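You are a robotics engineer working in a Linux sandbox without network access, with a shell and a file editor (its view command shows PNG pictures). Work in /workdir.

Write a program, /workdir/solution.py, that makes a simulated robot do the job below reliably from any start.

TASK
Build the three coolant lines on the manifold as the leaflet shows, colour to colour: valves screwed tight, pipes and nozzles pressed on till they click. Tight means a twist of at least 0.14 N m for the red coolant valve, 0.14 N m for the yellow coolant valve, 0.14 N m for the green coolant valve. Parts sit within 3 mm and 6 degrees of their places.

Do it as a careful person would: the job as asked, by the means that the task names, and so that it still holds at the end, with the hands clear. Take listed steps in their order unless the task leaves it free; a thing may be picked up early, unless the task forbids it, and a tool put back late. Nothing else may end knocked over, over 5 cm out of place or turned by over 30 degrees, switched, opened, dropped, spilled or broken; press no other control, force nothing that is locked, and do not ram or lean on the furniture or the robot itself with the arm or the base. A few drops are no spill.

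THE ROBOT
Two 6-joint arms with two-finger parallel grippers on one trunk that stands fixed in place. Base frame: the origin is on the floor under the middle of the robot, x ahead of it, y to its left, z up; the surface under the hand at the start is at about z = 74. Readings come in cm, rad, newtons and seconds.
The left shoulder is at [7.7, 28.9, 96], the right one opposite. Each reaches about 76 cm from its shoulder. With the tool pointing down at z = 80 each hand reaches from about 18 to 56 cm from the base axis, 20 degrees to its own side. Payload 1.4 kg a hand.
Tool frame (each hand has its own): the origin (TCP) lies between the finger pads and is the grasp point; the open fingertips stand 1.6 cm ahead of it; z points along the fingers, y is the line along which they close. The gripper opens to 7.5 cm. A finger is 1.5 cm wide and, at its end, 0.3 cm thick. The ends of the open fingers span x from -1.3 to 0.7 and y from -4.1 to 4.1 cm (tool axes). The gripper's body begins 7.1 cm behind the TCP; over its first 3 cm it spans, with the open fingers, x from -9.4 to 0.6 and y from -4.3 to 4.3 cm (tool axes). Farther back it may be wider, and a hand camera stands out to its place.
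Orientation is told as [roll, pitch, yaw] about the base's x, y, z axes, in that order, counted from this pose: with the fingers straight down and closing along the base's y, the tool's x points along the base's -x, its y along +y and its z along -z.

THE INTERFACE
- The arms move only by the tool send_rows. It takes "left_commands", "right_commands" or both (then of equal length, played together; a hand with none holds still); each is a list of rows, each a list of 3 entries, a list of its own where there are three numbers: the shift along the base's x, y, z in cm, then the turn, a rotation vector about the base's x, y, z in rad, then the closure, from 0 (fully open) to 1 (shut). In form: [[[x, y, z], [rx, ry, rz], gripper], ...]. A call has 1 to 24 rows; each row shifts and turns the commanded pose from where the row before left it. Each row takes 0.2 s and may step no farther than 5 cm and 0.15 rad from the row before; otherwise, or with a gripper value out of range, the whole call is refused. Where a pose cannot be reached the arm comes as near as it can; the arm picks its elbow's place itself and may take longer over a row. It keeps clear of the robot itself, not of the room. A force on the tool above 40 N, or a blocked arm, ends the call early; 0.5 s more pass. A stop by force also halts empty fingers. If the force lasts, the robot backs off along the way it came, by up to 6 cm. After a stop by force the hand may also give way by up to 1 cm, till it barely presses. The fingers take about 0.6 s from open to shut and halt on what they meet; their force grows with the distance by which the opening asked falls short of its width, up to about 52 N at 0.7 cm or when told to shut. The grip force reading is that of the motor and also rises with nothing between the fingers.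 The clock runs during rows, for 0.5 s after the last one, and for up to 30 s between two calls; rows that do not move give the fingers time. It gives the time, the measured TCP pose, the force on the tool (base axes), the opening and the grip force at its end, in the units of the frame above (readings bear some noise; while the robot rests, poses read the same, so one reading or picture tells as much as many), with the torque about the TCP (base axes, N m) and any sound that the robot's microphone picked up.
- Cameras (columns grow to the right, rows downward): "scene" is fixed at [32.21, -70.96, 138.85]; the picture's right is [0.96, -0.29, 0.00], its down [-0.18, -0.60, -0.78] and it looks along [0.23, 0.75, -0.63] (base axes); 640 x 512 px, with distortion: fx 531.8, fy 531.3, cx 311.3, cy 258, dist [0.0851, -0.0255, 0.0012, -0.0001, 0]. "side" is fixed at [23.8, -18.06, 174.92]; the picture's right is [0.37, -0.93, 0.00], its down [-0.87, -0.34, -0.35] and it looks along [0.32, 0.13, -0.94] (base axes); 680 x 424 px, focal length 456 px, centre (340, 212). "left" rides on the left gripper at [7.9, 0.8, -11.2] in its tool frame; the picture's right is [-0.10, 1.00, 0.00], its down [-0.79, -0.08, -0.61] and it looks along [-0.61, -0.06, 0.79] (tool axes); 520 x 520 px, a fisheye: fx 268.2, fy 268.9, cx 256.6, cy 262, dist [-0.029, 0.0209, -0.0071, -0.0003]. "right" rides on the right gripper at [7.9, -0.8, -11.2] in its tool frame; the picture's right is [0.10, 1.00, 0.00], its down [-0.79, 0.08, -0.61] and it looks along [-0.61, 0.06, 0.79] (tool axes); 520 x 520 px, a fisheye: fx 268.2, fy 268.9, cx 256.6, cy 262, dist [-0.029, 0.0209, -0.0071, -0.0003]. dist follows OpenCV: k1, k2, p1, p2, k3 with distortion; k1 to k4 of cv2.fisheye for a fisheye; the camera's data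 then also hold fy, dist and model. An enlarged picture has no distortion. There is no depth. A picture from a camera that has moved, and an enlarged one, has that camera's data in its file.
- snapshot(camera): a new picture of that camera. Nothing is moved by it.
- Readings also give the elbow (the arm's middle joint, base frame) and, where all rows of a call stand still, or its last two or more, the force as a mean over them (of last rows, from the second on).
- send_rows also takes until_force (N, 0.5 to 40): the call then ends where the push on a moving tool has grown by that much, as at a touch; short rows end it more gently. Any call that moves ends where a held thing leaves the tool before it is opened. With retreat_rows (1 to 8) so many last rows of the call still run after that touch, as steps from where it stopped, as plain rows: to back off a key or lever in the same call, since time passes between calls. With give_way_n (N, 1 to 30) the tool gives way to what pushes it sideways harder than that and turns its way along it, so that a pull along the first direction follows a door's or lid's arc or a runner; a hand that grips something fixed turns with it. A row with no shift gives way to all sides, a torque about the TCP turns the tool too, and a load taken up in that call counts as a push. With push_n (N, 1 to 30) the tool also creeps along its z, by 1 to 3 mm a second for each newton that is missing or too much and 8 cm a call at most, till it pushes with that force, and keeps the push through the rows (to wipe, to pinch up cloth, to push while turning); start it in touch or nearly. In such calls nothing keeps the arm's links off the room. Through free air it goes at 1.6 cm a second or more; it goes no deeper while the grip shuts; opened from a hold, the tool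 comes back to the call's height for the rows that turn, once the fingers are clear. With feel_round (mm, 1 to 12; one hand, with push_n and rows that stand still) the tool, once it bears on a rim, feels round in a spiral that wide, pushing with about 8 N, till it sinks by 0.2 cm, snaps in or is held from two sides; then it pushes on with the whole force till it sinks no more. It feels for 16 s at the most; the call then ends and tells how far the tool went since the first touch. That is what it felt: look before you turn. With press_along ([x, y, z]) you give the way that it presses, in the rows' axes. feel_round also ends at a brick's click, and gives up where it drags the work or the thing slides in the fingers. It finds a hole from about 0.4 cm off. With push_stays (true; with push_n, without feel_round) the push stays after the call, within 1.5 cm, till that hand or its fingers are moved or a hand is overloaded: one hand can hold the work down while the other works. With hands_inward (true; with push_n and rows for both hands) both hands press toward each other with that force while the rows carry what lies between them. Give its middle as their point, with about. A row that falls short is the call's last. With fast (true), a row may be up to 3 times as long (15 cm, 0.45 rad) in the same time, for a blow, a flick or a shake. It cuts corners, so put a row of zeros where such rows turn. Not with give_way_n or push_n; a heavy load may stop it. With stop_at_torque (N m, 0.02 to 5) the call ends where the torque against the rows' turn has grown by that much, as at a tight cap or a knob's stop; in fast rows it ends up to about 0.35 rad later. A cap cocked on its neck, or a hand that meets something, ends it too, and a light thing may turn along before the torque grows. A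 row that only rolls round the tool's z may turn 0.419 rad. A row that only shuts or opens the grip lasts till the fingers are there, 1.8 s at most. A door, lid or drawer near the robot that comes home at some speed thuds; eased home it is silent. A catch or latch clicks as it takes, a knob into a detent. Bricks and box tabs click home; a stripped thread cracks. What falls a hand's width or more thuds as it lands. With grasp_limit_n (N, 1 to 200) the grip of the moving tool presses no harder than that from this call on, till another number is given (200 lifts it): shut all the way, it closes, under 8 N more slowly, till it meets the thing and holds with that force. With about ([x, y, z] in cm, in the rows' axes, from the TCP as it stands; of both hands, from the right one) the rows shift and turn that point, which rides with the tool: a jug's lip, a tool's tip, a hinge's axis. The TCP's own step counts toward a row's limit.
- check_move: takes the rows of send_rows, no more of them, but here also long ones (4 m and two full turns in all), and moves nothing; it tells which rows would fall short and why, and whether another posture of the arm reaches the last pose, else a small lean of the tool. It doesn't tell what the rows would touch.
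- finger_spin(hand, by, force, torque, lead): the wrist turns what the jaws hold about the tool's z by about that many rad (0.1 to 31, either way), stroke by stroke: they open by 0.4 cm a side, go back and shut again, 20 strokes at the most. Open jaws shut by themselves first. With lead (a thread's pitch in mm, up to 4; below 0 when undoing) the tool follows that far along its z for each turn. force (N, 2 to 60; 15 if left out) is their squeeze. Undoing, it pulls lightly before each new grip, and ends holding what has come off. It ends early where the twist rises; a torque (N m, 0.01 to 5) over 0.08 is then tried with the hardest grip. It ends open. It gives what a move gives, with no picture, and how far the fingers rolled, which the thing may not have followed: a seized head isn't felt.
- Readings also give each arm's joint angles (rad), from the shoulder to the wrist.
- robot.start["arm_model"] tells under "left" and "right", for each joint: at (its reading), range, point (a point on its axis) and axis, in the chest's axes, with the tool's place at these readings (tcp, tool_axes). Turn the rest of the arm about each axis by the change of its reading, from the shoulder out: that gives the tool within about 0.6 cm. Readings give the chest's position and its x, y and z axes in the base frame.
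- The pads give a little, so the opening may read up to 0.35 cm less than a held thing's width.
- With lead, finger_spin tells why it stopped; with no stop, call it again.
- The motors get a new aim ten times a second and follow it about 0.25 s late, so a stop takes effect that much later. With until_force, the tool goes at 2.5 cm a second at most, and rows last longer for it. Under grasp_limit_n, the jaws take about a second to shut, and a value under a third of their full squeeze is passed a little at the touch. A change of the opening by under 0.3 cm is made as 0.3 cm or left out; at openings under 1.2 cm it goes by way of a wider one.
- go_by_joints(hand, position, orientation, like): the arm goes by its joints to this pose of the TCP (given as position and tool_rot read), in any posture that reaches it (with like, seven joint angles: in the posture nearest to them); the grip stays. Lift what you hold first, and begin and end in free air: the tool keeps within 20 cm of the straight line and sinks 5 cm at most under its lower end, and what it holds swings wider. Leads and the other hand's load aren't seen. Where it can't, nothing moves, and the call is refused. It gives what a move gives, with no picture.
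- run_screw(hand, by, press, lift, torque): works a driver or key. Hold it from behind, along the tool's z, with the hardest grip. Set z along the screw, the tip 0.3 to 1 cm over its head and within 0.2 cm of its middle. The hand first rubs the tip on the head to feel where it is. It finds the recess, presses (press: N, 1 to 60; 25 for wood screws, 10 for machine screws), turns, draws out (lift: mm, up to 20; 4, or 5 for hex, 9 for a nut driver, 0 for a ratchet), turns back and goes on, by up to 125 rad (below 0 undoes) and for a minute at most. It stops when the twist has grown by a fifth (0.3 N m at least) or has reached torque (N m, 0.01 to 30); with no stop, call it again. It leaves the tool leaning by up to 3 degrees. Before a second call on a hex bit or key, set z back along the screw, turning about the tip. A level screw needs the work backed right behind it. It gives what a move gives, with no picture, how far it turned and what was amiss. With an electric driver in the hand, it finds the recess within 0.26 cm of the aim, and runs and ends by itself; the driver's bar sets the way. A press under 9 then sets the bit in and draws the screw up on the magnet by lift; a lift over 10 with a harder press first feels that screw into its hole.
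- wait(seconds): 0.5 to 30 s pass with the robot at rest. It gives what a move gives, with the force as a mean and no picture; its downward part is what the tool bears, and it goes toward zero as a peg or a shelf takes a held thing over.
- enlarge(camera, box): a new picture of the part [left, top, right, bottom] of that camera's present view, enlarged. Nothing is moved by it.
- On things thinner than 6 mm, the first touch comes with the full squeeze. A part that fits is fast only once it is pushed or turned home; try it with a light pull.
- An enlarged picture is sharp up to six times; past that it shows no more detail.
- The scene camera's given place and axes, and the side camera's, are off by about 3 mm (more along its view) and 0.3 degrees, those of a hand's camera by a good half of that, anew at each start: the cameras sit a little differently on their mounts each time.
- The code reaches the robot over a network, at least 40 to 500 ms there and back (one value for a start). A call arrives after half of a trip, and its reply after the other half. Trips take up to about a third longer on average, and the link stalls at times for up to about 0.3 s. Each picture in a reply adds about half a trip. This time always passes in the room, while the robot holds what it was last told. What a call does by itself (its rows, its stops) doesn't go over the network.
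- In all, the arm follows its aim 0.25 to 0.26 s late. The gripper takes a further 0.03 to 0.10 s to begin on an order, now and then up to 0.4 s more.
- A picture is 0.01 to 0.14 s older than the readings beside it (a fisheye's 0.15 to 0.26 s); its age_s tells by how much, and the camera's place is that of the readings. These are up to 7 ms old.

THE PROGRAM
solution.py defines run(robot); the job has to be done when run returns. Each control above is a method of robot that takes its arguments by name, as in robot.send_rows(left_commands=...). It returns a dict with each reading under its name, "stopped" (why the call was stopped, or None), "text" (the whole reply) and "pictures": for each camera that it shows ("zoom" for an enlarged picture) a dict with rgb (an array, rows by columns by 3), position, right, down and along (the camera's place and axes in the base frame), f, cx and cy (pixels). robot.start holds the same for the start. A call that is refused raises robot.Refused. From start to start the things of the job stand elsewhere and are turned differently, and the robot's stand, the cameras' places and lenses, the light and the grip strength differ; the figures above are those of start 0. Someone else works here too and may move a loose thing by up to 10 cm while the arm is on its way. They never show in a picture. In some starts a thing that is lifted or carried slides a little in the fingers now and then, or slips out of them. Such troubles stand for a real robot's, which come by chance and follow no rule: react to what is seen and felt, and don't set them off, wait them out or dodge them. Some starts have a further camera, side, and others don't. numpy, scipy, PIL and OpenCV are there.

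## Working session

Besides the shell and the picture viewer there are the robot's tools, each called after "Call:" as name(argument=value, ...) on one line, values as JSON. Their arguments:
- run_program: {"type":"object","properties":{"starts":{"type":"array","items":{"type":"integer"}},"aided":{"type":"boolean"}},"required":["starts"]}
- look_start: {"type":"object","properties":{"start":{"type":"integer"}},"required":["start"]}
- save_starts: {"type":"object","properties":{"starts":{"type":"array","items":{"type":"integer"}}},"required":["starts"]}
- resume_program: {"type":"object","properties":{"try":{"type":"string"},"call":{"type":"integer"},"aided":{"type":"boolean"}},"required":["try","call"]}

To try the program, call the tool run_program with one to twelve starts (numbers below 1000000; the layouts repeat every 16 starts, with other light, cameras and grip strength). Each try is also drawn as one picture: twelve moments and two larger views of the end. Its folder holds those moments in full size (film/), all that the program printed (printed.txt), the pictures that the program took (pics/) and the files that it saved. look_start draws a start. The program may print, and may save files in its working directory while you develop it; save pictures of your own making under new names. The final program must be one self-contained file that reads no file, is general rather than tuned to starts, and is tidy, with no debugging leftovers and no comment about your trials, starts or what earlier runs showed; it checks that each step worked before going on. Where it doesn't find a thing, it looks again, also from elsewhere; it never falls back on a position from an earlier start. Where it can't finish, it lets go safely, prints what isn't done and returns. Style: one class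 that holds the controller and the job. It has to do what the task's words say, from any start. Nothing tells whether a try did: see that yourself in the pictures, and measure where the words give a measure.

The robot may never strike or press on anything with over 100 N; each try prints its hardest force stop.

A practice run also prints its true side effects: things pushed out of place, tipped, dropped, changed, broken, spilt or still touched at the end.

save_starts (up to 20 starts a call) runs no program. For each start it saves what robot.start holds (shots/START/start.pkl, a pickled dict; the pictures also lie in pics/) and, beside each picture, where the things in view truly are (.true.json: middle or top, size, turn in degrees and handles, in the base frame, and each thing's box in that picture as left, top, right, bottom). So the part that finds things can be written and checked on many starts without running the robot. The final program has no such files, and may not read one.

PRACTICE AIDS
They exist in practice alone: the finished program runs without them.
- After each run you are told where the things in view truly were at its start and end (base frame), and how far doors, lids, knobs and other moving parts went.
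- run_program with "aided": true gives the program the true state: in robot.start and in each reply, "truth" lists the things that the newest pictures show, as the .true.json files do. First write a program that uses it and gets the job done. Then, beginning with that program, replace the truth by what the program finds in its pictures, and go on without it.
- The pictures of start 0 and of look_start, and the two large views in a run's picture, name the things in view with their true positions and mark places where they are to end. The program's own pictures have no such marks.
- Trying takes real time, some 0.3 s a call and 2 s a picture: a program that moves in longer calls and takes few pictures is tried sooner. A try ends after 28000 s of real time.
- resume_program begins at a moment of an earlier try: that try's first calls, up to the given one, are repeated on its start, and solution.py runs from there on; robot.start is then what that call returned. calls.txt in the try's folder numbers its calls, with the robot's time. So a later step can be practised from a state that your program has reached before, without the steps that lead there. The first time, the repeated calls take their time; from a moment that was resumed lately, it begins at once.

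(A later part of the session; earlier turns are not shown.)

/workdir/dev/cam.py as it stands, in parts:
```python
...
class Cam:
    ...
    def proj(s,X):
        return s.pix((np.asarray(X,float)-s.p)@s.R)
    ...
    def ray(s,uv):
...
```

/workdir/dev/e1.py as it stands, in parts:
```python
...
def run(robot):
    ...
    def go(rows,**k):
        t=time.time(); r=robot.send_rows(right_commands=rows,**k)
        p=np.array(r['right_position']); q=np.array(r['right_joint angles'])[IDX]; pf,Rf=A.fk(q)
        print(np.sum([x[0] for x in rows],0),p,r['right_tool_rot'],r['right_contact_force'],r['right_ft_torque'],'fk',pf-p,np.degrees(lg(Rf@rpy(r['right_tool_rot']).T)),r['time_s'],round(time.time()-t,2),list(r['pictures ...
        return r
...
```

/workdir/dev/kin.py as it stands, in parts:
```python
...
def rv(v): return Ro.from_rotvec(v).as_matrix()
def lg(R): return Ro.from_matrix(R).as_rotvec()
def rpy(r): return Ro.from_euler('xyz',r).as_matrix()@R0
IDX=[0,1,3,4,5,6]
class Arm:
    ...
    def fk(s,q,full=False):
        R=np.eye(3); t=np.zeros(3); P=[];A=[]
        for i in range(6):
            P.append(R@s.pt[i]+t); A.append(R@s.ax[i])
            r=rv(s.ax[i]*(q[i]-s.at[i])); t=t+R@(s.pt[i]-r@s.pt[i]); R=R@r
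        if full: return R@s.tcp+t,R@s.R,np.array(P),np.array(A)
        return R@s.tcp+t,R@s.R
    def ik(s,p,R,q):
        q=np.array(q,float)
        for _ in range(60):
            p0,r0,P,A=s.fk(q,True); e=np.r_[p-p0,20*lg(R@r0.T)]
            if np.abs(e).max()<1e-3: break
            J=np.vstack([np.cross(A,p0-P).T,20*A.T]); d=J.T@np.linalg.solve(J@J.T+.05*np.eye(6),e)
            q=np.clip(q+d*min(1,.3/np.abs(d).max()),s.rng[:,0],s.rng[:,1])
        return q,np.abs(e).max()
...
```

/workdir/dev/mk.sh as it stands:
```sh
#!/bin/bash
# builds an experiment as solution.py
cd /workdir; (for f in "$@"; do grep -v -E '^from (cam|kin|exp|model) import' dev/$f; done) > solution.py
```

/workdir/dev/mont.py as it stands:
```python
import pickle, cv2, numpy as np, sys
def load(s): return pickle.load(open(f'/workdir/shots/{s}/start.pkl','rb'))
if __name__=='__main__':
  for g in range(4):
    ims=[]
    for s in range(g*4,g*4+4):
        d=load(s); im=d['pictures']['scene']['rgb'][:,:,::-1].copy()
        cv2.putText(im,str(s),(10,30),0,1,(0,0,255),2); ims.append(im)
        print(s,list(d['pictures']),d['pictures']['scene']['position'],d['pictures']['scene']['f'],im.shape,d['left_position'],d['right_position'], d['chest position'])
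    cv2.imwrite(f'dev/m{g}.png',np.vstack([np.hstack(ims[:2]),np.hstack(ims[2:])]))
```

View /workdir/dev/a.png

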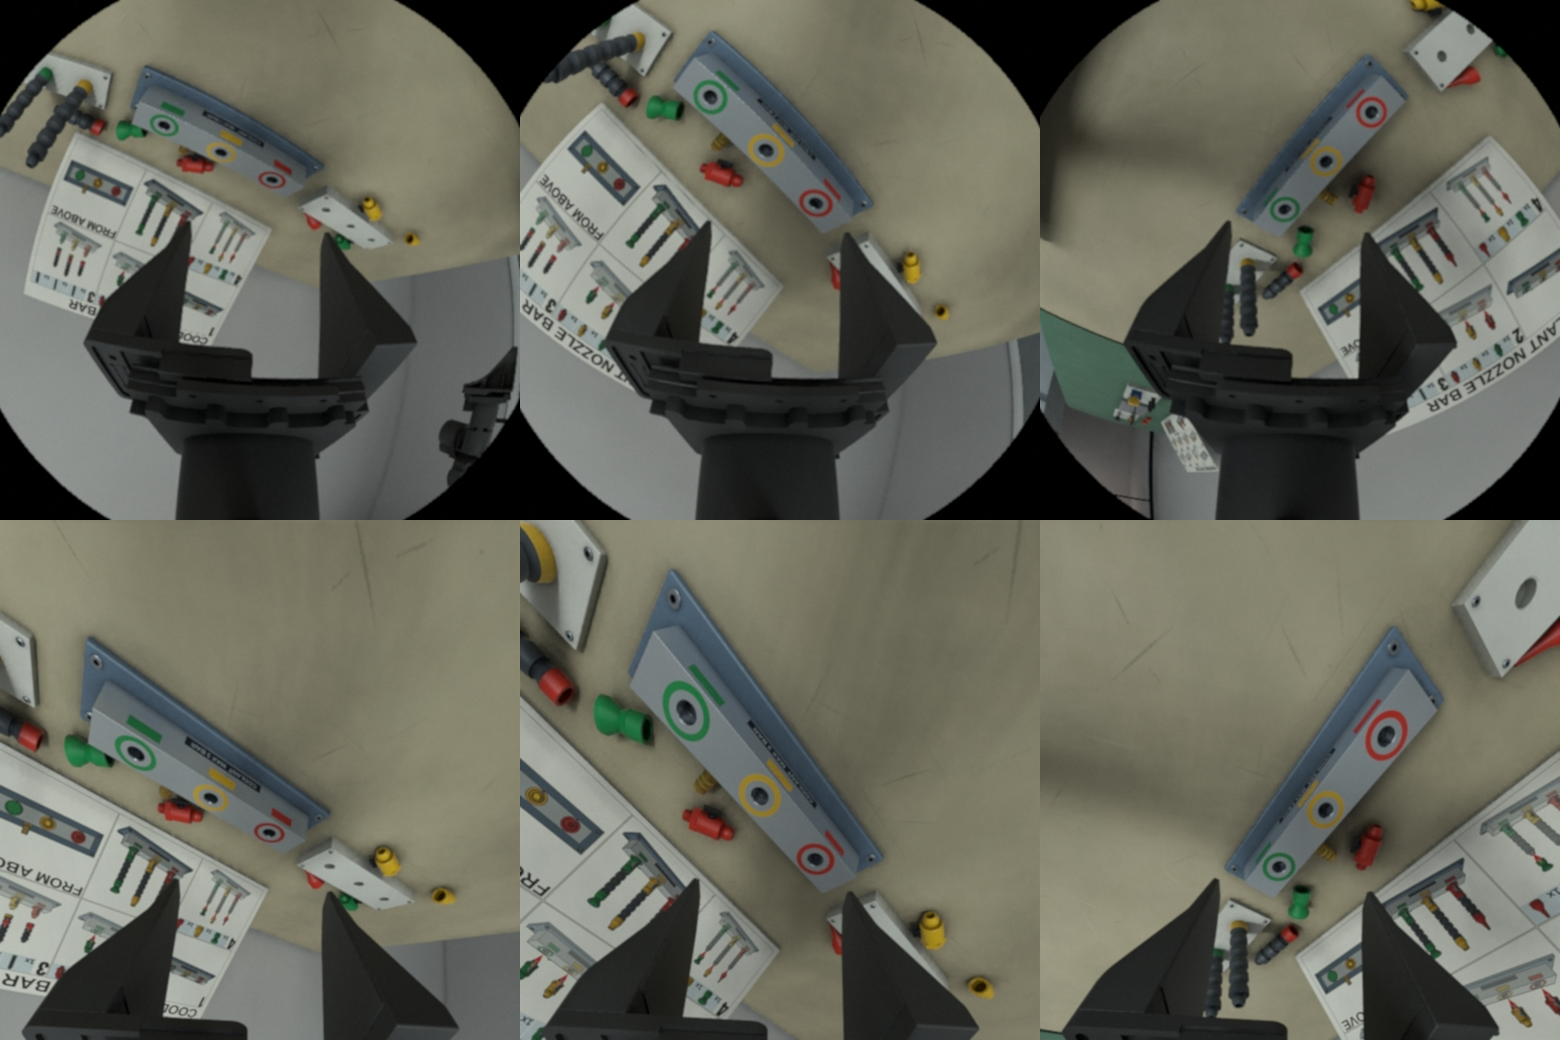

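```bash
cd /workdir; cat > dev/fix.py <<'E'
from cam import *
from kin import *
from scipy.optimize import least_squares
from scipy.ndimage import gaussian_filter1d
CH=dict(r=[1,-.5,-.5],y=[.5,.5,-1],g=[-1,1,0],blue=[-.7,-.3,1],white=[-.1,.1,.8],dark=[-.33,-.33,-.33])
DIM=dict(zt=78.2,ri=1.35,ro=1.75,bx=2.,by=11.25,px=3.5,py=12.75,pz=74.8,vx=2.5,vy=26.5,vz=75.6,hx=3.3,hy=9.9,wx=2.5,wy=-26.5,wz=74.8,hr=.75,lw=1.4,l0=76.5,l1=77.6)
def model(D):
    P=[];N=[];C=[];F=[];G=[]
    def add(p,n,c,f,g): P.append(p);N.append(n);C.append(np.tile(CH[c],(len(p),1)));F.append(np.tile(f,(len(p),1)));G.extend([g]*len(p))
    def circle(c,r,sg,ch,g,n=24):
        a=np.arange(n)*2*np.pi/n; d=np.c_[np.cos(a),np.sin(a),0*a]; add(np.array(c)+r*d,sg*d,ch,[0,0,1],g)
    def rect(c,u,v,a,b,ch,g,na,nb):
        c,u,v=map(np.array,(c,u,v))
        for sg in (1,-1):
            t=(np.arange(nb)+.5)/nb*2-1; add(c+sg*a*u+np.outer(t*b*.92,v),np.tile(-sg*u,(nb,1)),ch,np.cross(u,v),g)
            t=(np.arange(na)+.5)/na*2-1; add(c+sg*b*v+np.outer(t*a*.85,u),np.tile(-sg*v,(na,1)),ch,np.cross(u,v),g)
    for k,y in zip('ryg',(7.5,0,-7.5)):
        circle([0,y,D['zt']],D['ri'],1,k,'ring'); circle([0,y,D['zt']],D['ro'],-1,k,'ring')
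        rect([-D['bx'],y,(D['l0']+D['l1'])/2],[0,0,1],[0,1,0],(D['l1']-D['l0'])/2,D['lw'],k,'label',2,5)
    X,Y=[1,0,0],[0,1,0]
    rect([0,0,D['pz']],X,Y,D['px'],D['py'],'blue','plate',6,20)
    rect([0,0,D['zt']],X,Y,D['bx'],D['by'],'white','bar',4,16)
    rect([D['vx'],D['vy'],D['vz']],X,Y,D['hx'],D['hy'],'white','vh',6,14)
    rect([D['wx'],D['wy'],D['wz']],X,Y,D['hx'],D['hy'],'white','ph',6,14)
    for y in (-6.6,0,6.6): circle([D['vx'],D['vy']+y,D['vz']],D['hr'],-1,'dark','hole',12)
    return np.vstack(P),np.vstack(N).astype(float),np.vstack(C),np.vstack(F),np.array(G)
def hidden(P,eye,lo,hi):
    d=eye-P; t0=(np.array(lo)-P)/d; t1=(np.array(hi)-P)/d
    a=np.minimum(t0,t1).max(1); b=np.maximum(t0,t1).min(1); return (np.maximum(a,2e-3)<b)&(a<1)
def search(img,uv,n,ch,W,sig=1.):
    s=np.arange(-W-3,W+3.01,.5); xy=(uv[:,None]+s[None,:,None]*n[:,None]).astype(np.float32)
    t=np.c_[-n[:,1],n[:,0]].astype(np.float32)[:,None]
    pr=sum(cv2.remap(img,*(xy+k*t).transpose(2,0,1),cv2.INTER_LINEAR,borderMode=cv2.BORDER_REPLICATE) for k in (-1,0,1))/3
    g=gaussian_filter1d((pr*ch[:,None]).sum(2),2*sig,axis=1,order=1)*2/(pr.mean((1,2))[:,None]+10)
    g2=g[:,6:-6]*np.exp(-.5*(s[6:-6]/W)**2); i=g2.argmax(1)+6; k=np.arange(len(i)); a,b,c=g[k,i-1],g[k,i],g[k,i+1]
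    ok=(b>=a)&(b>=c); off=s[i]+.25*(a-c)/np.minimum(a-2*b+c,-1e-9)*ok
    return off,b*ok
def match(cam,D,W,mask=None):
    P,N,C,F,G=model(D); img=cam.rgb.astype(np.float32); H,Wd=img.shape[:2]
    e=cam.p-P; e/=np.linalg.norm(e,axis=1)[:,None]
    uv=cam.proj(P); T=np.cross(N,F); t=cam.proj(P+.01*T)-uv; n=np.c_[-t[:,1],t[:,0]]; n/=np.linalg.norm(n,axis=1)[:,None]
    n*=np.sign(((cam.proj(P+.01*N)-uv)*n).sum(1))[:,None]
    ok=((e*F).sum(1)>.15)&(-e@cam.R[:,2]>.55)&(uv>4).all(1)&(uv<[Wd-5,H-5]).all(1)&~hidden(P,cam.p,[-2+.05,-11.2,74],[2-.05,11.2,D['zt']-.05])
    ok&=((e*N).sum(1)>0)|~np.isin(G,['plate','bar','vh','ph'])
    i=np.where(ok)[0]
    if mask is not None: i=i[~mask[uv[i,1].astype(int),uv[i,0].astype(int)]]
    if len(i)==0: return i,uv[i],n[i]
    off,st=search(img,uv[i],n[i],C[i],W); k=st>.02
    i=i[k]; return i,uv[i]+off[k,None]*n[i],n[i]
def fitcam(cam,D,Ws,mask=None,prior=(1,.05)):
    P=model(D)[0]; p0,Rr=cam.p.copy(),cam.R.copy(); x=np.zeros(6)
    def st(x): cam.p=p0+x[:3]; cam.R=rv(x[3:])@Rr
    for W in Ws:
        m=i,uv,n=match(cam,D,W,mask)
        if len(i)<20: return m,9,0
        def f(x):
            st(x); return np.r_[((cam.proj(P[i])-uv)*n).sum(1),x[:3]/prior[0]*W/6,x[3:]/prior[1]*W/6]
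        r=least_squares(f,x,loss='cauchy',f_scale=W/6,x_scale=[1,1,1,.03,.03,.03]); x=r.x; st(x)
    e=np.abs(r.fun[:-6]); return m,np.median(e),(e<.7).sum()
def coarse(cam,D,mask,R=30):
    P,N,C,F,G=model(D); k=(G=='ring'); img=cam.rgb.astype(np.float32); best=np.zeros((2*R+1,2*R+1))
    for j,y in zip('ryg',(7.5,0,-7.5)):
        a=np.arange(24)*np.pi/12; ch=cv2.GaussianBlur(img@np.float32(CH[j])/(img.mean(2)+10),(0,0),1.5); ch=np.pad(ch,600)
        for r,w in ((1.55,1),(.6,-.5),(2.3,-.5)):
            uv=cam.proj(np.c_[r*np.cos(a),y+r*np.sin(a),0*a+D['zt']]).round().astype(int).clip(-500,1000)+600
            for u,v in uv: best+=w*ch[v-R:v+R+1,u-R:u+R+1]
    v,u=np.unravel_index(best.argmax(),best.shape); c=cam.proj([0,0,D['zt']]); a,b=cam.ray(c+[u-R,v-R]),cam.ray(c)
    cam.R=rv(np.cross(a,b))@cam.R
def draw(cam,D,m=None,k=2):
    im=cv2.resize(cam.rgb[:,:,::-1],None,fx=k,fy=k)
    for u in cam.proj(model(D)[0]):
        if np.abs(u).max()<2000: cv2.circle(im,tuple(((u+.5)*k-.5).round().astype(int)),1,(255,0,255),-1)
    return im
E
cat > dev/bundle.py <<'E'
from fix import *
np.set_printoptions(precision=2,suppress=True,linewidth=160)
D=dict(DIM); V=[]
O=np.array([50,-7.5,0])
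for s in (15,9,31):
    S,data=pickle.load(open(f'/workdir/runs/005_start{s}/z.pkl','rb'))
    for d in data:
        for k in ('pic','zoom'):
            if k not in d: continue
            cam=Cam(d[k]); cam.p-=O
            mask=cv2.dilate((cv2.GaussianBlur(cam.rgb.max(2),(0,0),2)<45).astype(np.uint8),np.ones((5,5)))>0
            coarse(cam,D,mask,34); m,e,n=fitcam(cam,D,[8,5,3,3],mask); V.append((s,d,k,cam,mask))
keys=[k for k in D if k not in ('wz',)]
for it in range(3):
    M=[fitcam(v[3],D,[4,3],v[4]) for v in V]; print([(round(m[1],2),int(m[2])) for m in M][::8])
    # Schur: eliminate the cameras
    P=model(D)[0]; dP=[(model({**D,k:D[k]+1e-3})[0]-P)/1e-3 for k in keys]; H=np.eye(len(keys))*1; g=np.zeros(len(keys))
    for v,((i,uv,n),e,cnt) in zip(V,M):
        if cnt<120: continue
        c=v[3]; f=lambda X:((c.proj(X)-uv)*n).sum(1); r=f(P[i]); w=1/np.sqrt(1+(r/.4)**2)
        Jd=np.array([(f(P[i]+1e-3*d[i])-r)/1e-3 for d in dP]).T*w[:,None]
        Jc=np.array([(f(P[i]+1e-3*a)-r)/1e-3 for a in np.eye(3)]+[(f(P[i]+1e-5*np.cross(a,P[i]-c.p))-r)/1e-5 for a in np.eye(3)]).T*w[:,None]
        Q=np.linalg.qr(Jc)[0]; Jd-=Q@(Q.T@Jd); H+=Jd.T@Jd; g+=Jd.T@(r*w)
    for k,x in zip(keys,np.linalg.solve(H,-g)*1.3): D[k]+=x
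    print({k:round(float(v),2) for k,v in D.items()})
M=[fitcam(v[3],D,[3,2],v[4]) for v in V]
pickle.dump((D,[(v[0],v[1]['h'],v[1]['qc'],v[1]['r'],v[2],Cam(v[1][v[2]]).p,Cam(v[1][v[2]]).R,v[3].p+O,v[3].R,m[1],m[2]) for v,m in zip(V,M)]),open('/workdir/dev/b.pkl','wb'))
cv2.imwrite('/workdir/dev/a.png',np.hstack([draw(V[i][3],D)[:700,100:940] for i in (9,80)]))
E
cd dev; time python3 bundle.py
```

```text
[(np.float64(0.29), 170), (np.float64(0.39), 162), (np.float64(0.36), 154), (np.float64(0.31), 195), (np.float64(0.46), 162), (np.float64(0.34), 178), (np.float64(0.36), 191), (np.float64(0.38), 184), (np.float64(0.37), 207), (np.float64(0.38), 172), (np.float64(0.32), 184), (np.float64(0.38), 147), (np.float64(0.35), 146), (np.float64(0.35), 149), (np.float64(0.36), 191), (np.float64(0.35), 175), (np.float64(0.42), 135), (np.float64(0.35), 150), (np.float64(0.34), 192), (np.float64(0.31), 173), (np.float64(0.3), 173)]
{'zt': 78.33, 'ri': 1.25, 'ro': 1.79, 'bx': 2.0, 'by': 11.22, 'px': 3.69, 'py': 12.98, 'pz': 74.8, 'vx': 2.5, 'vy': 26.49, 'vz': 75.8, 'hx': 3.39, 'hy': 9.95, 'wx': 2.43, 'wy': -26.48, 'wz': 74.8, 'hr': 0.72, 'lw': 1.4, 'l0': 76.76, 'l1': 77.8}
[(np.float64(0.18), 226), (np.float64(0.21), 236), (np.float64(0.19), 184), (np.float64(0.2), 223), (np.float64(0.16), 216), (np.float64(0.11), 251), (np.float64(0.1), 263), (np.float64(0.12), 239), (np.float64(0.14), 241), (np.float64(0.14), 214), (np.float64(0.17), 244), (np.float64(0.25), 180), (np.float64(0.19), 194), (np.float64(0.14), 233), (np.float64(0.14), 250), (np.float64(0.16), 203), (np.float64(0.13), 196), (np.float64(0.15), 229), (np.float64(0.13), 250), (np.float64(0.15), 233), (np.float64(0.17), 226)]
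{'zt': 78.32, 'ri': 1.25, 'ro': 1.8, 'bx': 2.0, 'by': 11.23, 'px': 3.73, 'py': 12.98, 'pz': 74.81, 'vx': 2.5, 'vy': 26.5, 'vz': 75.81, 'hx': 3.41, 'hy': 9.96, 'wx': 2.43, 'wy': -26.5, 'wz': 74.8, 'hr': 0.72, 'lw': 1.4, 'l0': 76.77, 'l1': 77.79}
[(np.float64(0.19), 247), (np.float64(0.19), 235), (np.float64(0.17), 183), (np.float64(0.15), 226), (np.float64(0.15), 220), (np.float64(0.09), 254), (np.float64(0.1), 259), (np.float64(0.11), 231), (np.float64(0.14), 255), (np.float64(0.14), 219), (np.float64(0.17), 246), (np.float64(0.21), 177), (np.float64(0.18), 187), (np.float64(0.14), 234), (np.float64(0.12), 246), (np.float64(0.16), 197), (np.float64(0.16), 199), (np.float64(0.14), 223), (np.float64(0.11), 247), (np.float64(0.16), 228), (np.float64(0.18), 238)]
{'zt': 78.3, 'ri': 1.25, 'ro': 1.8, 'bx': 2.0, 'by': 11.23, 'px': 3.74, 'py': 12.97, 'pz': 74.79, 'vx': 2.5, 'vy': 26.5, 'vz': 75.8, 'hx': 3.41, 'hy': 9.96, 'wx': 2.42, 'wy': -26.49, 'wz': 74.8, 'hr': 0.72, 'lw': 1.4, 'l0': 76.76, 'l1': 77.78}
real	0m40.529s
user	0m39.409s
sys	0m0.630s
```

View /workdir/dev/a.png

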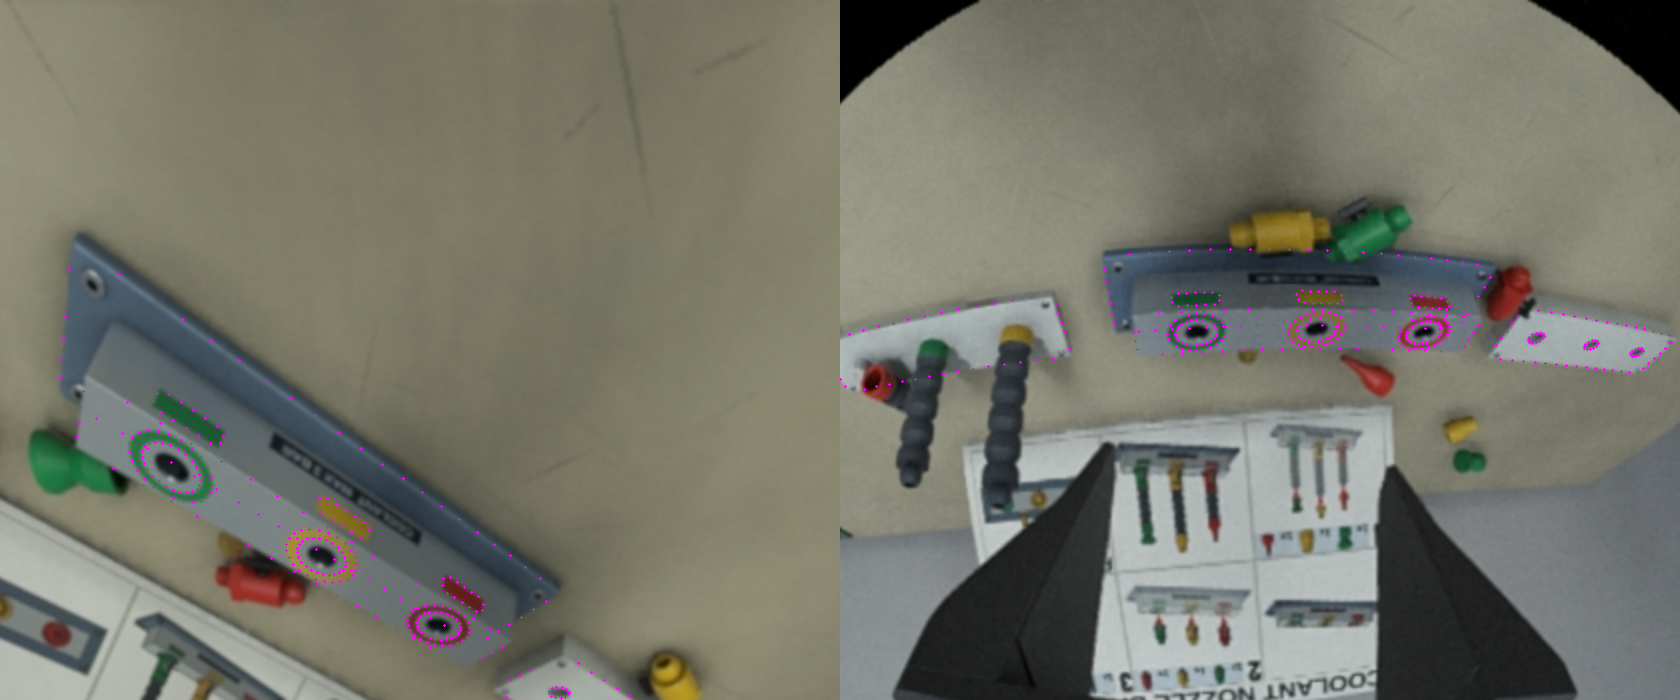

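```bash
cd /workdir/dev; cat > err.py <<'E'
from fix import *
np.set_printoptions(precision=2,suppress=True,linewidth=180)
D,V=pickle.load(open('b.pkl','rb'))
for s in (15,9,31):
  S,_=pickle.load(open(f'/workdir/runs/005_start{s}/z.pkl','rb'))
  for h in ('right','left'):
    A=Arm(S,h); W=[v for v in V if v[0]==s and v[1]==h and v[4]=='pic' and v[10]>100]
    Js=[];E=[];Q=[];DQ=[]
    for _,_,qc,r,k,p0,Rr,p1,R1,e,n in W:
        q=np.array(r[h+'_joint angles'])[IDX]; p,R,P,Ax=A.fk(q,True); dR=R1@Rr.T; pt=p1+dR@(p-p0)
        J=np.vstack([np.cross(Ax,p-P).T,Ax.T]); e6=np.r_[pt-p,lg(dR)]; Js.append((J,R,p,P,Ax));E.append(e6);Q.append(q);DQ.append(qc-q)
        if s==15 and h=='right': print(q,'dp',e6[:3],'dr',np.degrees(e6[3:]),'dq',np.degrees(np.linalg.solve(J,e6)),'cmd-q',np.degrees(qc-q))
    E=np.array(E); w=np.array([1,1,1,20,20,20])
    print(s,h,len(W),'mean',E.mean(0)[:3],np.degrees(E.mean(0)[3:]),'sd',E.std(0)[:3],np.degrees(E.std(0)[3:]))
    def basis(J,R,p,P,Ax,dq,kind):
        B=[J]
        if 'c' in kind: B.append(np.block([[R,np.zeros((3,3))],[np.zeros((3,3)),R]]))
        if 'g' in kind:
            com=p-12*R[:,2]; tau=np.cross(Ax,com-P)[:,2]/30; B.append((J*tau)[:,1:5])
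        if 'b' in kind: B.append(J*np.sign(dq))
        return np.hstack(B)
    for kind in ('','c','g','b','cg','cgb'):
        B=np.vstack([basis(*j,dq,kind)*w[:,None] for j,dq in zip(Js,DQ)]); y=(E*w).ravel()
        x=np.linalg.solve(B.T@B+1e-2*np.eye(B.shape[1]),B.T@y); r=(y-B@x).reshape(-1,6)/w
        print('   ',kind.ljust(4),'res',r.std(0)[:3],np.degrees(r.std(0)[3:]),np.degrees(x) if kind in('','g') else np.degrees(x[-10:]) if kind=='cgb' else '')
E
python3 err.py
```

```text
[0.53 0.1  2.14 0.17 1.97 0.23] dp [-0.42  0.54  1.23] dr [-0.04 -3.18  0.3 ] dq [ 1.85 -2.7   1.8  -1.81  2.24  0.05] cmd-q [ 0.1   0.58  0.93 -0.76  0.46  0.38]
[0.51 0.43 1.49 1.03 1.76 0.52] dp [-0.1   0.84  0.46] dr [ 0.13 -3.59  1.39] dq [ 1.87 -2.51  2.75 -3.4   1.72  0.17] cmd-q [-0.49  0.87 -0.5   0.12 -0.92  0.34]
[0.63 0.59 1.12 1.37 1.61 1.64] dp [-0.15  0.77  0.24] dr [ 0.87 -3.84  1.43] dq [ 1.53 -3.    4.23 -4.84  1.56  0.01] cmd-q [ 0.1   0.35  0.24 -0.1  -0.61  0.4 ]
[0.69 0.38 1.62 0.57 1.78 1.35] dp [-0.45  0.8   0.9 ] dr [ 0.4  -3.46  0.61] dq [ 1.85 -2.1   2.26 -3.08  2.27  0.03] cmd-q [ 0.15 -0.94  0.62 -0.71  0.47 -0.7 ]
[0.62 0.64 1.02 1.18 1.71 1.03] dp [-0.34  1.01  0.56] dr [ 0.43 -3.65  1.17] dq [ 1.89 -2.93  4.03 -4.31  1.89  0.17] cmd-q [-0.24  1.5  -1.64  0.82 -0.63 -0.39]
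[ 0.59 -0.02  2.04  0.65  2.    1.41] dp [-0.33  0.99  1.13] dr [ 0.22 -3.04  1.16] dq [ 2.48 -1.97  0.56 -1.01  1.93  0.55] cmd-q [-0.07 -0.42 -0.03  0.07  0.39  0.82]
[0.77 0.12 1.9  0.63 2.25 0.81] dp [-0.54  0.72  0.91] dr [ 0.62 -2.74  0.4 ] dq [ 2.12 -1.77  1.04 -1.02  2.11  1.03] cmd-q [ 0.39  0.79 -1.15 -0.26  0.67 -0.37]
[0.66 0.13 1.95 0.54 1.73 0.09] dp [-0.33  0.95  0.99] dr [ 0.41 -3.48  0.81] dq [ 2.41 -2.18  1.33 -2.06  2.37  0.49] cmd-q [-0.35 -0.71  0.49 -0.71 -0.51 -0.38]
[0.45 0.63 1.06 1.3  1.63 0.01] dp [-0.08  0.81  0.34] dr [ 0.03 -4.21  1.44] dq [ 1.77 -3.89  5.48 -5.4   1.82  0.06] cmd-q [-0.24  0.59 -0.49  0.33 -0.45 -0.27]
[0.7  0.7  1.08 1.29 1.63 0.94] dp [-0.08  0.94  0.25] dr [ 1.02 -3.24  1.38] dq [ 1.52 -2.07  2.66 -3.72  1.32  0.04] cmd-q [ 0.06  0.2   0.42 -0.29  0.32  0.39]
[0.33 0.34 1.61 0.6  1.6  1.04] dp [-0.45  0.56  0.92] dr [-0.65 -3.94  0.95] dq [ 1.52 -3.39  3.83 -3.97  1.9  -0.58] cmd-q [-0.21 -0.75  0.64 -0.73 -0.37  0.72]
[ 0.63  0.76  1.06  1.11  1.77 -0.11] dp [-0.12  0.89  0.43] dr [ 0.64 -3.54  1.03] dq [ 1.54 -3.    4.52 -4.73  1.63  0.16] cmd-q [ 0.17  0.7  -0.36  0.18  0.41 -0.3 ]
[ 0.6   0.24  1.89  0.46  1.78 -0.52] dp [-0.26  0.97  1.07] dr [ 0.61 -3.3   1.16] dq [ 1.93 -2.26  1.76 -2.58  1.57 -0.08] cmd-q [-0.21 -1.25  1.45 -1.1   0.84 -0.29]
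[0.63 0.52 1.47 0.67 2.1  1.35] dp [-0.44  0.73  0.89] dr [ 0.17 -3.1   0.72] dq [ 1.59 -2.33  2.91 -3.19  1.9  -0.01] cmd-q [ 0.32  0.98 -0.95  0.56  0.64  0.59]
[0.74 0.13 2.1  0.36 2.   1.73] dp [-0.41  0.86  1.21] dr [ 0.53 -3.02  0.66] dq [ 2.15 -1.85  0.79 -1.33  2.18  0.47] cmd-q [ 0.27 -0.71  0.51 -0.74 -0.35  0.44]
[0.39 0.59 1.2  1.26 1.61 1.42] dp [-0.27  0.69  0.34] dr [-0.02 -4.06  1.55] dq [ 1.58 -3.85  5.31 -5.2   1.57 -0.11] cmd-q [-0.15  0.86 -0.87  0.48 -0.48 -0.21]
[ 0.43  0.38  1.46  1.18  1.59 -0.19] dp [0.11 0.63 0.23] dr [ 0.06 -4.01  0.96] dq [ 1.59 -2.82  3.29 -4.13  1.71  0.41] cmd-q [ 0.32 -0.82  0.14 -0.13 -0.33 -0.29]
[ 0.64  0.47  1.53  0.83  1.55 -0.62] dp [-0.04  0.82  0.83] dr [ 0.66 -3.8   0.87] dq [ 1.64 -2.49  2.47 -3.43  1.89  0.2 ] cmd-q [ 0.28  0.9  -0.02 -0.24 -0.38 -0.38]
[0.74 0.62 1.35 0.81 2.25 0.54] dp [-0.39  0.86  0.74] dr [ 0.4  -2.65  0.65] dq [ 1.61 -1.6   1.77 -2.12  1.74  0.45] cmd-q [ 0.11  0.9  -0.58 -0.06  0.44  0.36]
[0.5  0.48 1.54 0.91 1.69 0.41] dp [-0.08  0.86  0.45] dr [ 0.08 -3.57  1.3 ] dq [ 1.83 -2.41  2.75 -3.5   1.72  0.16] cmd-q [-0.34 -1.12  0.65  0.42 -0.49 -0.31]
[0.72 0.64 1.1  1.21 1.61 0.44] dp [-0.05  1.    0.35] dr [ 0.77 -3.6   1.05] dq [ 1.73 -2.01  2.47 -3.66  1.89  0.33] cmd-q [-0.01  0.81 -1.03  1.18 -0.58  0.32]
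[ 0.47 -0.09  2.14  0.5   1.71  0.47] dp [-0.18  0.85  1.18] dr [-0.08 -3.42  1.01] dq [ 2.4  -2.45  0.73 -1.26  2.12  0.24] cmd-q [-0.83 -0.36  0.18 -0.07  0.3   0.07]
15 right 22 mean [-0.25  0.82  0.71] [ 0.33 -3.47  1.  ] sd [0.17 0.13 0.34] [0.37 0.41 0.34]
         res [0.12 0.19 0.3 ] [0.31 0.36 0.24] [ 1.74 -2.15  2.17 -3.02  1.76  0.02]
    c    res [0.11 0.19 0.28] [0.28 0.36 0.25] 
    g    res [0.11 0.2  0.1 ] [0.33 0.42 0.24] [ 1.73 -4.74  5.72 -3.28  1.71  0.03 -1.98  3.86 -5.12 -0.26]
    b    res [0.1  0.18 0.26] [0.38 0.36 0.16] 
    cg   res [0.11 0.2  0.09] [0.34 0.39 0.24] 
    cgb  res [0.09 0.18 0.09] [0.36 0.36 0.15] [-1.95  4.38 -5.9  -2.85 -0.14 -0.06 -0.09 -0.01 -0.05 -0.07]
15 left 22 mean [ 0.49  0.41 -0.23] [ 3.97 -0.6  -1.14] sd [0.23 0.27 0.27] [0.29 0.43 0.73]
         res [0.23 0.27 0.14] [0.14 0.3  0.21] [ 0.42  1.67 -2.11  1.91  2.89 -2.33]
    c    res [0.14 0.17 0.09] [0.2  0.2  0.19] 
    g    res [0.18 0.26 0.12] [0.23 0.25 0.21] [ 0.4   2.7  -3.48  1.98  2.86 -2.33  0.75 -1.29 -1.32 -0.29]
    b    res [0.19 0.25 0.13] [0.16 0.27 0.18] 
    cg   res [0.12 0.15 0.08] [0.15 0.2  0.19] 
    cgb  res [0.09 0.11 0.07] [0.13 0.15 0.17] [-0.18 -1.18 -0.08  1.92 -0.19 -0.05  0.   -0.05 -0.12 -0.03]
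9 right 22 mean [ 0.08  0.07 -0.2 ] [0.61 0.13 0.5 ] sd [0.1  0.16 0.1 ] [0.22 0.37 0.31]
         res [0.12 0.16 0.08] [0.14 0.31 0.22] [-0.29  0.1   0.33 -0.71 -0.89 -0.51]
    c    res [0.08 0.11 0.09] [0.1  0.26 0.2 ] 
    g    res [0.12 0.15 0.05] [0.18 0.25 0.21] [-0.3  -0.35  1.06 -0.75 -1.01 -0.53 -0.33  0.78 -0.53 -3.36]
    b    res [0.11 0.11 0.08] [0.13 0.29 0.15] 
    cg   res [0.07 0.11 0.05] [0.12 0.2  0.2 ] 
    cgb  res [0.05 0.06 0.04] [0.11 0.19 0.11] [-0.72  0.76 -2.01 -2.24 -0.16 -0.05 -0.07 -0.07 -0.1  -0.05]
9 left 22 mean [-0.24 -0.16  0.21] [-0.72 -1.03  1.22] sd [0.14 0.11 0.17] [0.2  0.36 0.19]
         res [0.07 0.09 0.18] [0.25 0.24 0.18] [ 0.5  -1.12  1.46 -1.33  0.7   1.59]
    c    res [0.07 0.1  0.16] [0.25 0.21 0.19] 
    g    res [0.07 0.09 0.08] [0.23 0.26 0.19] [ 0.51 -2.96  3.7  -1.49  0.72  1.6  -1.41  2.47 -3.12 -0.81]
    b    res [0.07 0.08 0.17] [0.25 0.24 0.16] 
    cg   res [0.06 0.09 0.08] [0.24 0.22 0.19] 
    cgb  res [0.06 0.07 0.08] [0.23 0.21 0.18] [-1.66  2.4  -2.93 -0.36 -0.09 -0.08 -0.05  0.01 -0.08 -0.01]
31 right 22 mean [-0.13  0.98  0.76] [ 0.27 -3.99  1.11] sd [0.19 0.18 0.4 ] [0.39 0.44 0.37]
         res [0.17 0.22 0.29] [0.45 0.39 0.23] [ 1.97 -2.15  2.16 -3.44  2.09  0.06]
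    c    res [0.14 0.19 0.28] [0.33 0.39 0.27] 
    g    res [0.16 0.21 0.09] [0.44 0.39 0.25] [ 1.96 -4.57  6.19 -3.68  1.93  0.07 -1.84  4.48 -6.25 -3.81]
    b    res [0.14 0.21 0.23] [0.49 0.37 0.17] 
    cg   res [0.13 0.2  0.09] [0.36 0.41 0.25] 
    cgb  res [0.1  0.18 0.08] [0.37 0.38 0.16] [-1.83  4.03 -6.25 -1.82 -0.15 -0.11 -0.2  -0.07 -0.08 -0.17]
31 left 22 mean [ 0.17  0.25 -0.12] [ 3.84 -0.61 -1.33] sd [0.16 0.16 0.22] [0.4  0.31 0.72]
         res [0.19 0.19 0.1 ] [0.27 0.25 0.37] [ 0.79  1.3  -1.84  2.03  2.82 -2.04]
    c    res [0.16 0.18 0.1 ] [0.26 0.27 0.36] 
    g    res [0.15 0.18 0.09] [0.22 0.26 0.35] [ 0.78  1.43 -2.63  2.04  2.85 -2.03  0.06 -0.71 -1.48  1.89]
    b    res [0.15 0.13 0.1 ] [0.21 0.18 0.26] 
    cg   res [0.14 0.17 0.09] [0.22 0.24 0.35] 
    cgb  res [0.1  0.11 0.08] [0.14 0.17 0.26] [-0.21 -1.58 -0.21  1.85 -0.23 -0.08 -0.07 -0.18 -0.19 -0.21]
```

```bash
cd /workdir
cat > dev/exp.py <<'E'
import pickle,time
class X:
    def __init__(s,robot):
        s.robot=robot; s.S=robot.start; s.A={h:Arm(s.S,h) for h in ('left','right')}; s.qc={h:s.A[h].at.copy() for h in s.A}; s.G={'left':0,'right':0}
    def move(s,h,q1,speed=1,**kw):
        a=s.A[h]; q0=s.qc[h]; n=1
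        while True:
            P=[a.fk(q0+(q1-q0)*k/n) for k in range(n+1)]
            rows=[[(P[k+1][0]-P[k][0]).tolist(),lg(P[k+1][1]@P[k][1].T).tolist(),s.G[h]] for k in range(n)]
            if all(np.linalg.norm(r[0])<4*speed and np.linalg.norm(r[1])<.14*speed for r in rows): break
            n+=1
        for k in range(0,n,24): r=s.robot.send_rows(**{h+'_commands':rows[k:k+24]},**kw)
        if r['stopped']: print('stop',r['stopped'])
        s.qc[h]=q1; return r
def box(p,X,r):
    R=np.array([p['right'],p['down'],p['along']]); c=R@(np.array(X)-p['position'])
    x,y=c[0]/c[2],c[1]/c[2]; r2=x*x+y*y
    k=1+p['dist'][0]*r2+p['dist'][1]*r2*r2 if 'dist' in p else 1
    u,v=p['f']*x*k+p['cx'],p['f']*y*k+p['cy']; h=r*p['f']/c[2]
    H,W=p['rgb'].shape[:2]
    return [int(max(0,u-h)),int(max(0,v-h)),int(min(W,u+h)),int(min(H,v+h))]
E
cat > dev/e3.py <<'E'
def run(robot):
    x=X(robot); S=robot.start; out=[]; h='right'; A=x.A[h]; c=S['pictures']['scene']
    p=np.array([42,-12,100.]); v=p-c['position']; v/=np.linalg.norm(v)
    for name,k,sg in (('y',1,1),('y',1,-1),('x',0,1),('x',0,-1)):
        best=None
        for a in np.arange(0,6.28,.1):
            u=np.cross(v,[0,0,1]); u/=np.linalg.norm(u); z=np.cos(a)*u+np.sin(a)*np.cross(v,u)
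            R=np.c_[np.cross(sg*v,z),sg*v,z] if k==1 else np.c_[sg*v,np.cross(z,sg*v),z]
            if z[2]>.2: continue
            q,e=A.ik(p,R,np.array([.4,.4,1.4,.8,1.57,0]))
            m=np.min(np.r_[q-A.rng[:,0],A.rng[:,1]-q])
            if e<.01 and q[2]>.4 and (best is None or m>best[0]): best=(m,q)
        if best is None or best[0]<.03: print('no',name,sg); continue
        for g in (0,.68,1):
            x.G[h]=g; r=x.move(h,best[1]); r=x.move(h,best[1]); R=rpy(r[h+'_tool_rot'])
            z=robot.enlarge(camera='scene',box=box(c,r[h+'_position']-10*R[:,2],17))['pictures']['zoom']
            z2=robot.enlarge(camera='scene',box=box(c,r[h+'_position']-3*R[:,2]-2*R[:,0],8))['pictures']['zoom']
            out.append((name,sg,g,r,z,z2,robot.snapshot(camera=h)['pictures'][h]))
    pickle.dump((S,out),open('z.pkl','wb'))
E
dev/mk.sh kin.py exp.py e3.py
```

```text
(no output)
```

Call:
run_program(starts=[9])

```text
start 9: the program ran to its end; ended at 49 s after 45 calls; force stops 0; side effects: none; picture: runs/006_start9/film.png
truly, at the start (base frame, cm): red coolant valve middle [48.3, 7.5, 75.5], turned -80.0 degrees; short jointed pipe middle [56.1, -38.4, 75.9], turned 4.0 degrees; red needle nozzle middle [59.6, -0.8, 74.9], turned -120.0 degrees; yellow coolant valve middle [44.7, -10.2, 75.2], turned 8.0 degrees; long jointed pipe middle [52.5, -27.4, 81.1], turned -90.0 degrees; yellow wide nozzle middle [69.8, 13.4, 75.1], turned 117.0 degrees; green coolant valve middle [43.9, -5.3, 75.1], turned -146.0 degrees; medium jointed pipe middle [52.5, -34.0, 80.1], turned -90.0 degrees; green shower nozzle middle [78.4, 19.1, 75.4], turned 67.0 degrees
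truly, at the end (base frame, cm): red coolant valve middle [48.3, 7.5, 75.5], turned -80.0 degrees; short jointed pipe middle [56.1, -38.4, 75.9], turned 4.0 degrees; red needle nozzle middle [59.6, -0.8, 74.9], turned -120.0 degrees; yellow coolant valve middle [44.7, -10.2, 75.2], turned 8.0 degrees; long jointed pipe middle [52.5, -27.4, 81.1], turned -90.0 degrees; yellow wide nozzle middle [69.8, 13.4, 75.1], turned 117.0 degrees; green coolant valve middle [43.9, -5.3, 75.1], turned -146.0 degrees; medium jointed pipe middle [52.5, -34.0, 80.1], turned -90.0 degrees; green shower nozzle middle [78.4, 19.1, 75.4], turned 67.0 degrees; leaflet middle [76.8, -16.6, 87.3], turned -87.0 degrees
no y 1
```

```bash
cd /workdir/dev; cat > hv.py <<'E'
from fix import *
S,out=pickle.load(open('/workdir/runs/006_start9/z.pkl','rb'))
print([(o[0],o[1],o[2],o[3]['right_grip_width']) for o in out])
def ortho(pic,r,k,u0,u1,z0,z1,K,off=0):
    c=Cam(pic); p=np.array(r['right_position']); R=rpy(r['right_tool_rot'])
    zs,us=np.meshgrid(np.arange(z0,z1,1/K),np.arange(u0,u1,1/K),indexing='ij')
    uv=c.proj(p+zs[...,None]*R[:,2]+us[...,None]*R[:,k]+off*R[:,1-k]).astype(np.float32)
    im=cv2.remap(c.rgb[:,:,::-1].copy(),uv[...,0],uv[...,1],cv2.INTER_LINEAR); im=(255*(im/255)**.55).astype(np.uint8)
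    for z in range(z0,z1): cv2.putText(im,'-'+str(abs(z)),(0,(z-z0)*K+4),0,.35,(0,0,255))
    for u in range(u0,u1,1):
        cv2.line(im,((u-u0)*K,0),((u-u0)*K,6),(0,0,255))
        if u%2==0: cv2.putText(im,str(u),((u-u0)*K-6,18),0,.35,(0,0,255))
    for z in range(z0,z1):
        for u in range(u0,u1): im[(z-z0)*K,(u-u0)*K]=(0,255,255)
    return im
ims=[ortho(o[4],o[3],0 if o[0]=='y' else 1,-12,12,-28,4,18) for o in out if o[2]==0]
im2=[ortho(o[5],o[3],0 if o[0]=='y' else 1,-9,3,-10,3,36) if o[0]=='y' else ortho(o[5],o[3],1,-6,6,-10,3,36) for o in out if o[2]==0.68]
cv2.imwrite('a.png',np.vstack([np.hstack(ims),np.hstack(im2)]))
E
python3 hv.py
```

```text
[('y', -1, 0, 7.5), ('y', -1, 0.68, 2.44), ('y', -1, 1, 0.0), ('x', 1, 0, 7.5), ('x', 1, 0.68, 2.42), ('x', 1, 1, 0.0), ('x', -1, 0, 7.5), ('x', -1, 0.68, 2.44), ('x', -1, 1, 0.0)]
```

View /workdir/dev/a.png

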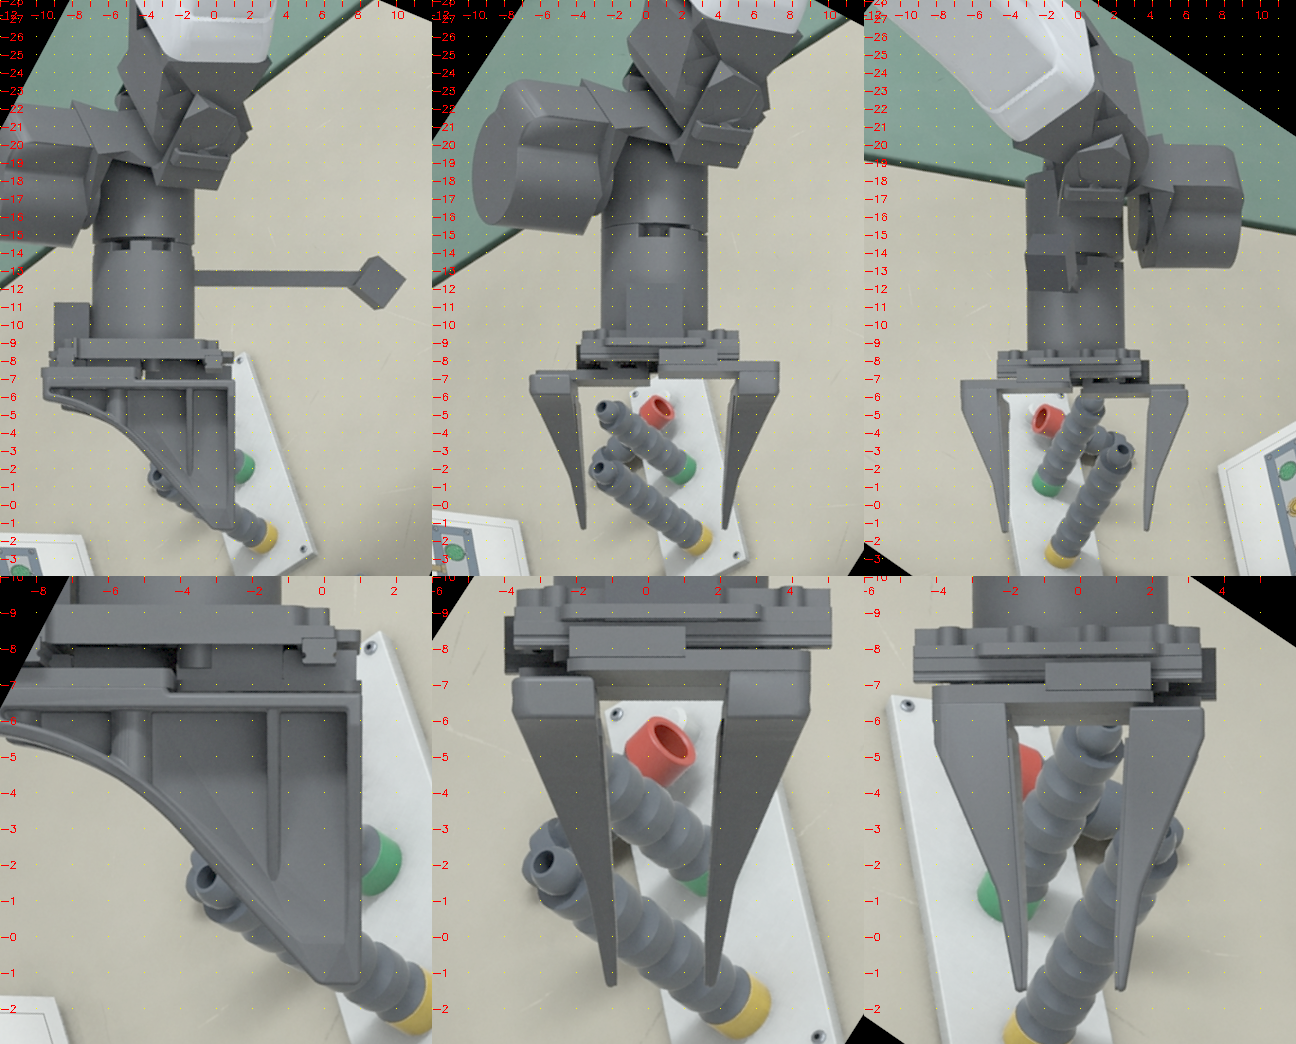

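```bash
cd /workdir/dev
cat > o.py <<'E'
from fix import *
from mont import load
ims=[]
for s,cn,dy in ((9,'side',0),(9,'scene',0),(11,'scene',5),(6,'side',-10)):
    d=load(s); c=Cam(d['pictures'][cn]); k=5
    xs,ys=np.meshgrid(np.arange(50,-45,-1/k),np.arange(75,-75,-1/k),indexing='ij')
    uv=c.proj(np.stack([xs+50,ys-7.5+dy,xs*0+74],-1)).astype(np.float32)
    im=cv2.remap(c.rgb[:,:,::-1].copy(),uv[...,0],uv[...,1],cv2.INTER_LINEAR)
    for x in range(-40,50,10): cv2.putText(im,'-'+str(x),(0,(50-x)*k+4),0,.4,(0,0,255))
    for y in range(-70,75,10):
        cv2.putText(im,str(y),((75-y)*k-8,12),0,.4,(0,0,255))
        for x in range(-40,50,10): cv2.circle(im,((75-y)*k,(50-x)*k),1,(0,0,255),-1)
    ims.append(im)
cv2.imwrite('a.png',np.vstack([np.hstack(ims[:2]),np.hstack(ims[2:])]))
D,V=pickle.load(open('b.pkl','rb'))
Q=np.array([np.array(v[3][v[1]+'_joint angles'])[IDX] for v in V if v[0]==15 and v[1]=='right' and v[4]=='pic'])
for j in range(6):
    st=np.arange(.0012,.004,.0000005); a=np.abs(np.exp(2j*np.pi*Q[:,j][None]/st[:,None]).mean(1)); print(j,st[a.argmax()],a.max())
for s in range(16):
    for f in glob.glob(f'/workdir/shots/{s}/pics/*.true.json'):
        for t in json.load(open(f))['things']:
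            if 'nozzle' not in t['name'] and 'valve' not in t['name'] and 'pipe' not in t['name']: print(s,t['name'],t['centre'],t['yaw'])
E
python3 o.py
```

```text
0 0.0023430000000001514 0.5717963449859103
1 0.0023395000000001514 0.5866840733610075
2 0.0023425000000001518 0.6760212541952939
3 0.002341000000000151 0.581033909705613
4 0.002340000000000151 0.7500496170221033
5 0.0017455000000000723 0.5384071130637221
3 leaflet [52.1, -55.4, 87.3] -134.0
3 leaflet [52.1, -55.4, 87.3] -134.0
3 leaflet [52.1, -55.4, 87.3] -134.0
3 leaflet [52.1, -55.4, 87.3] -134.0
```

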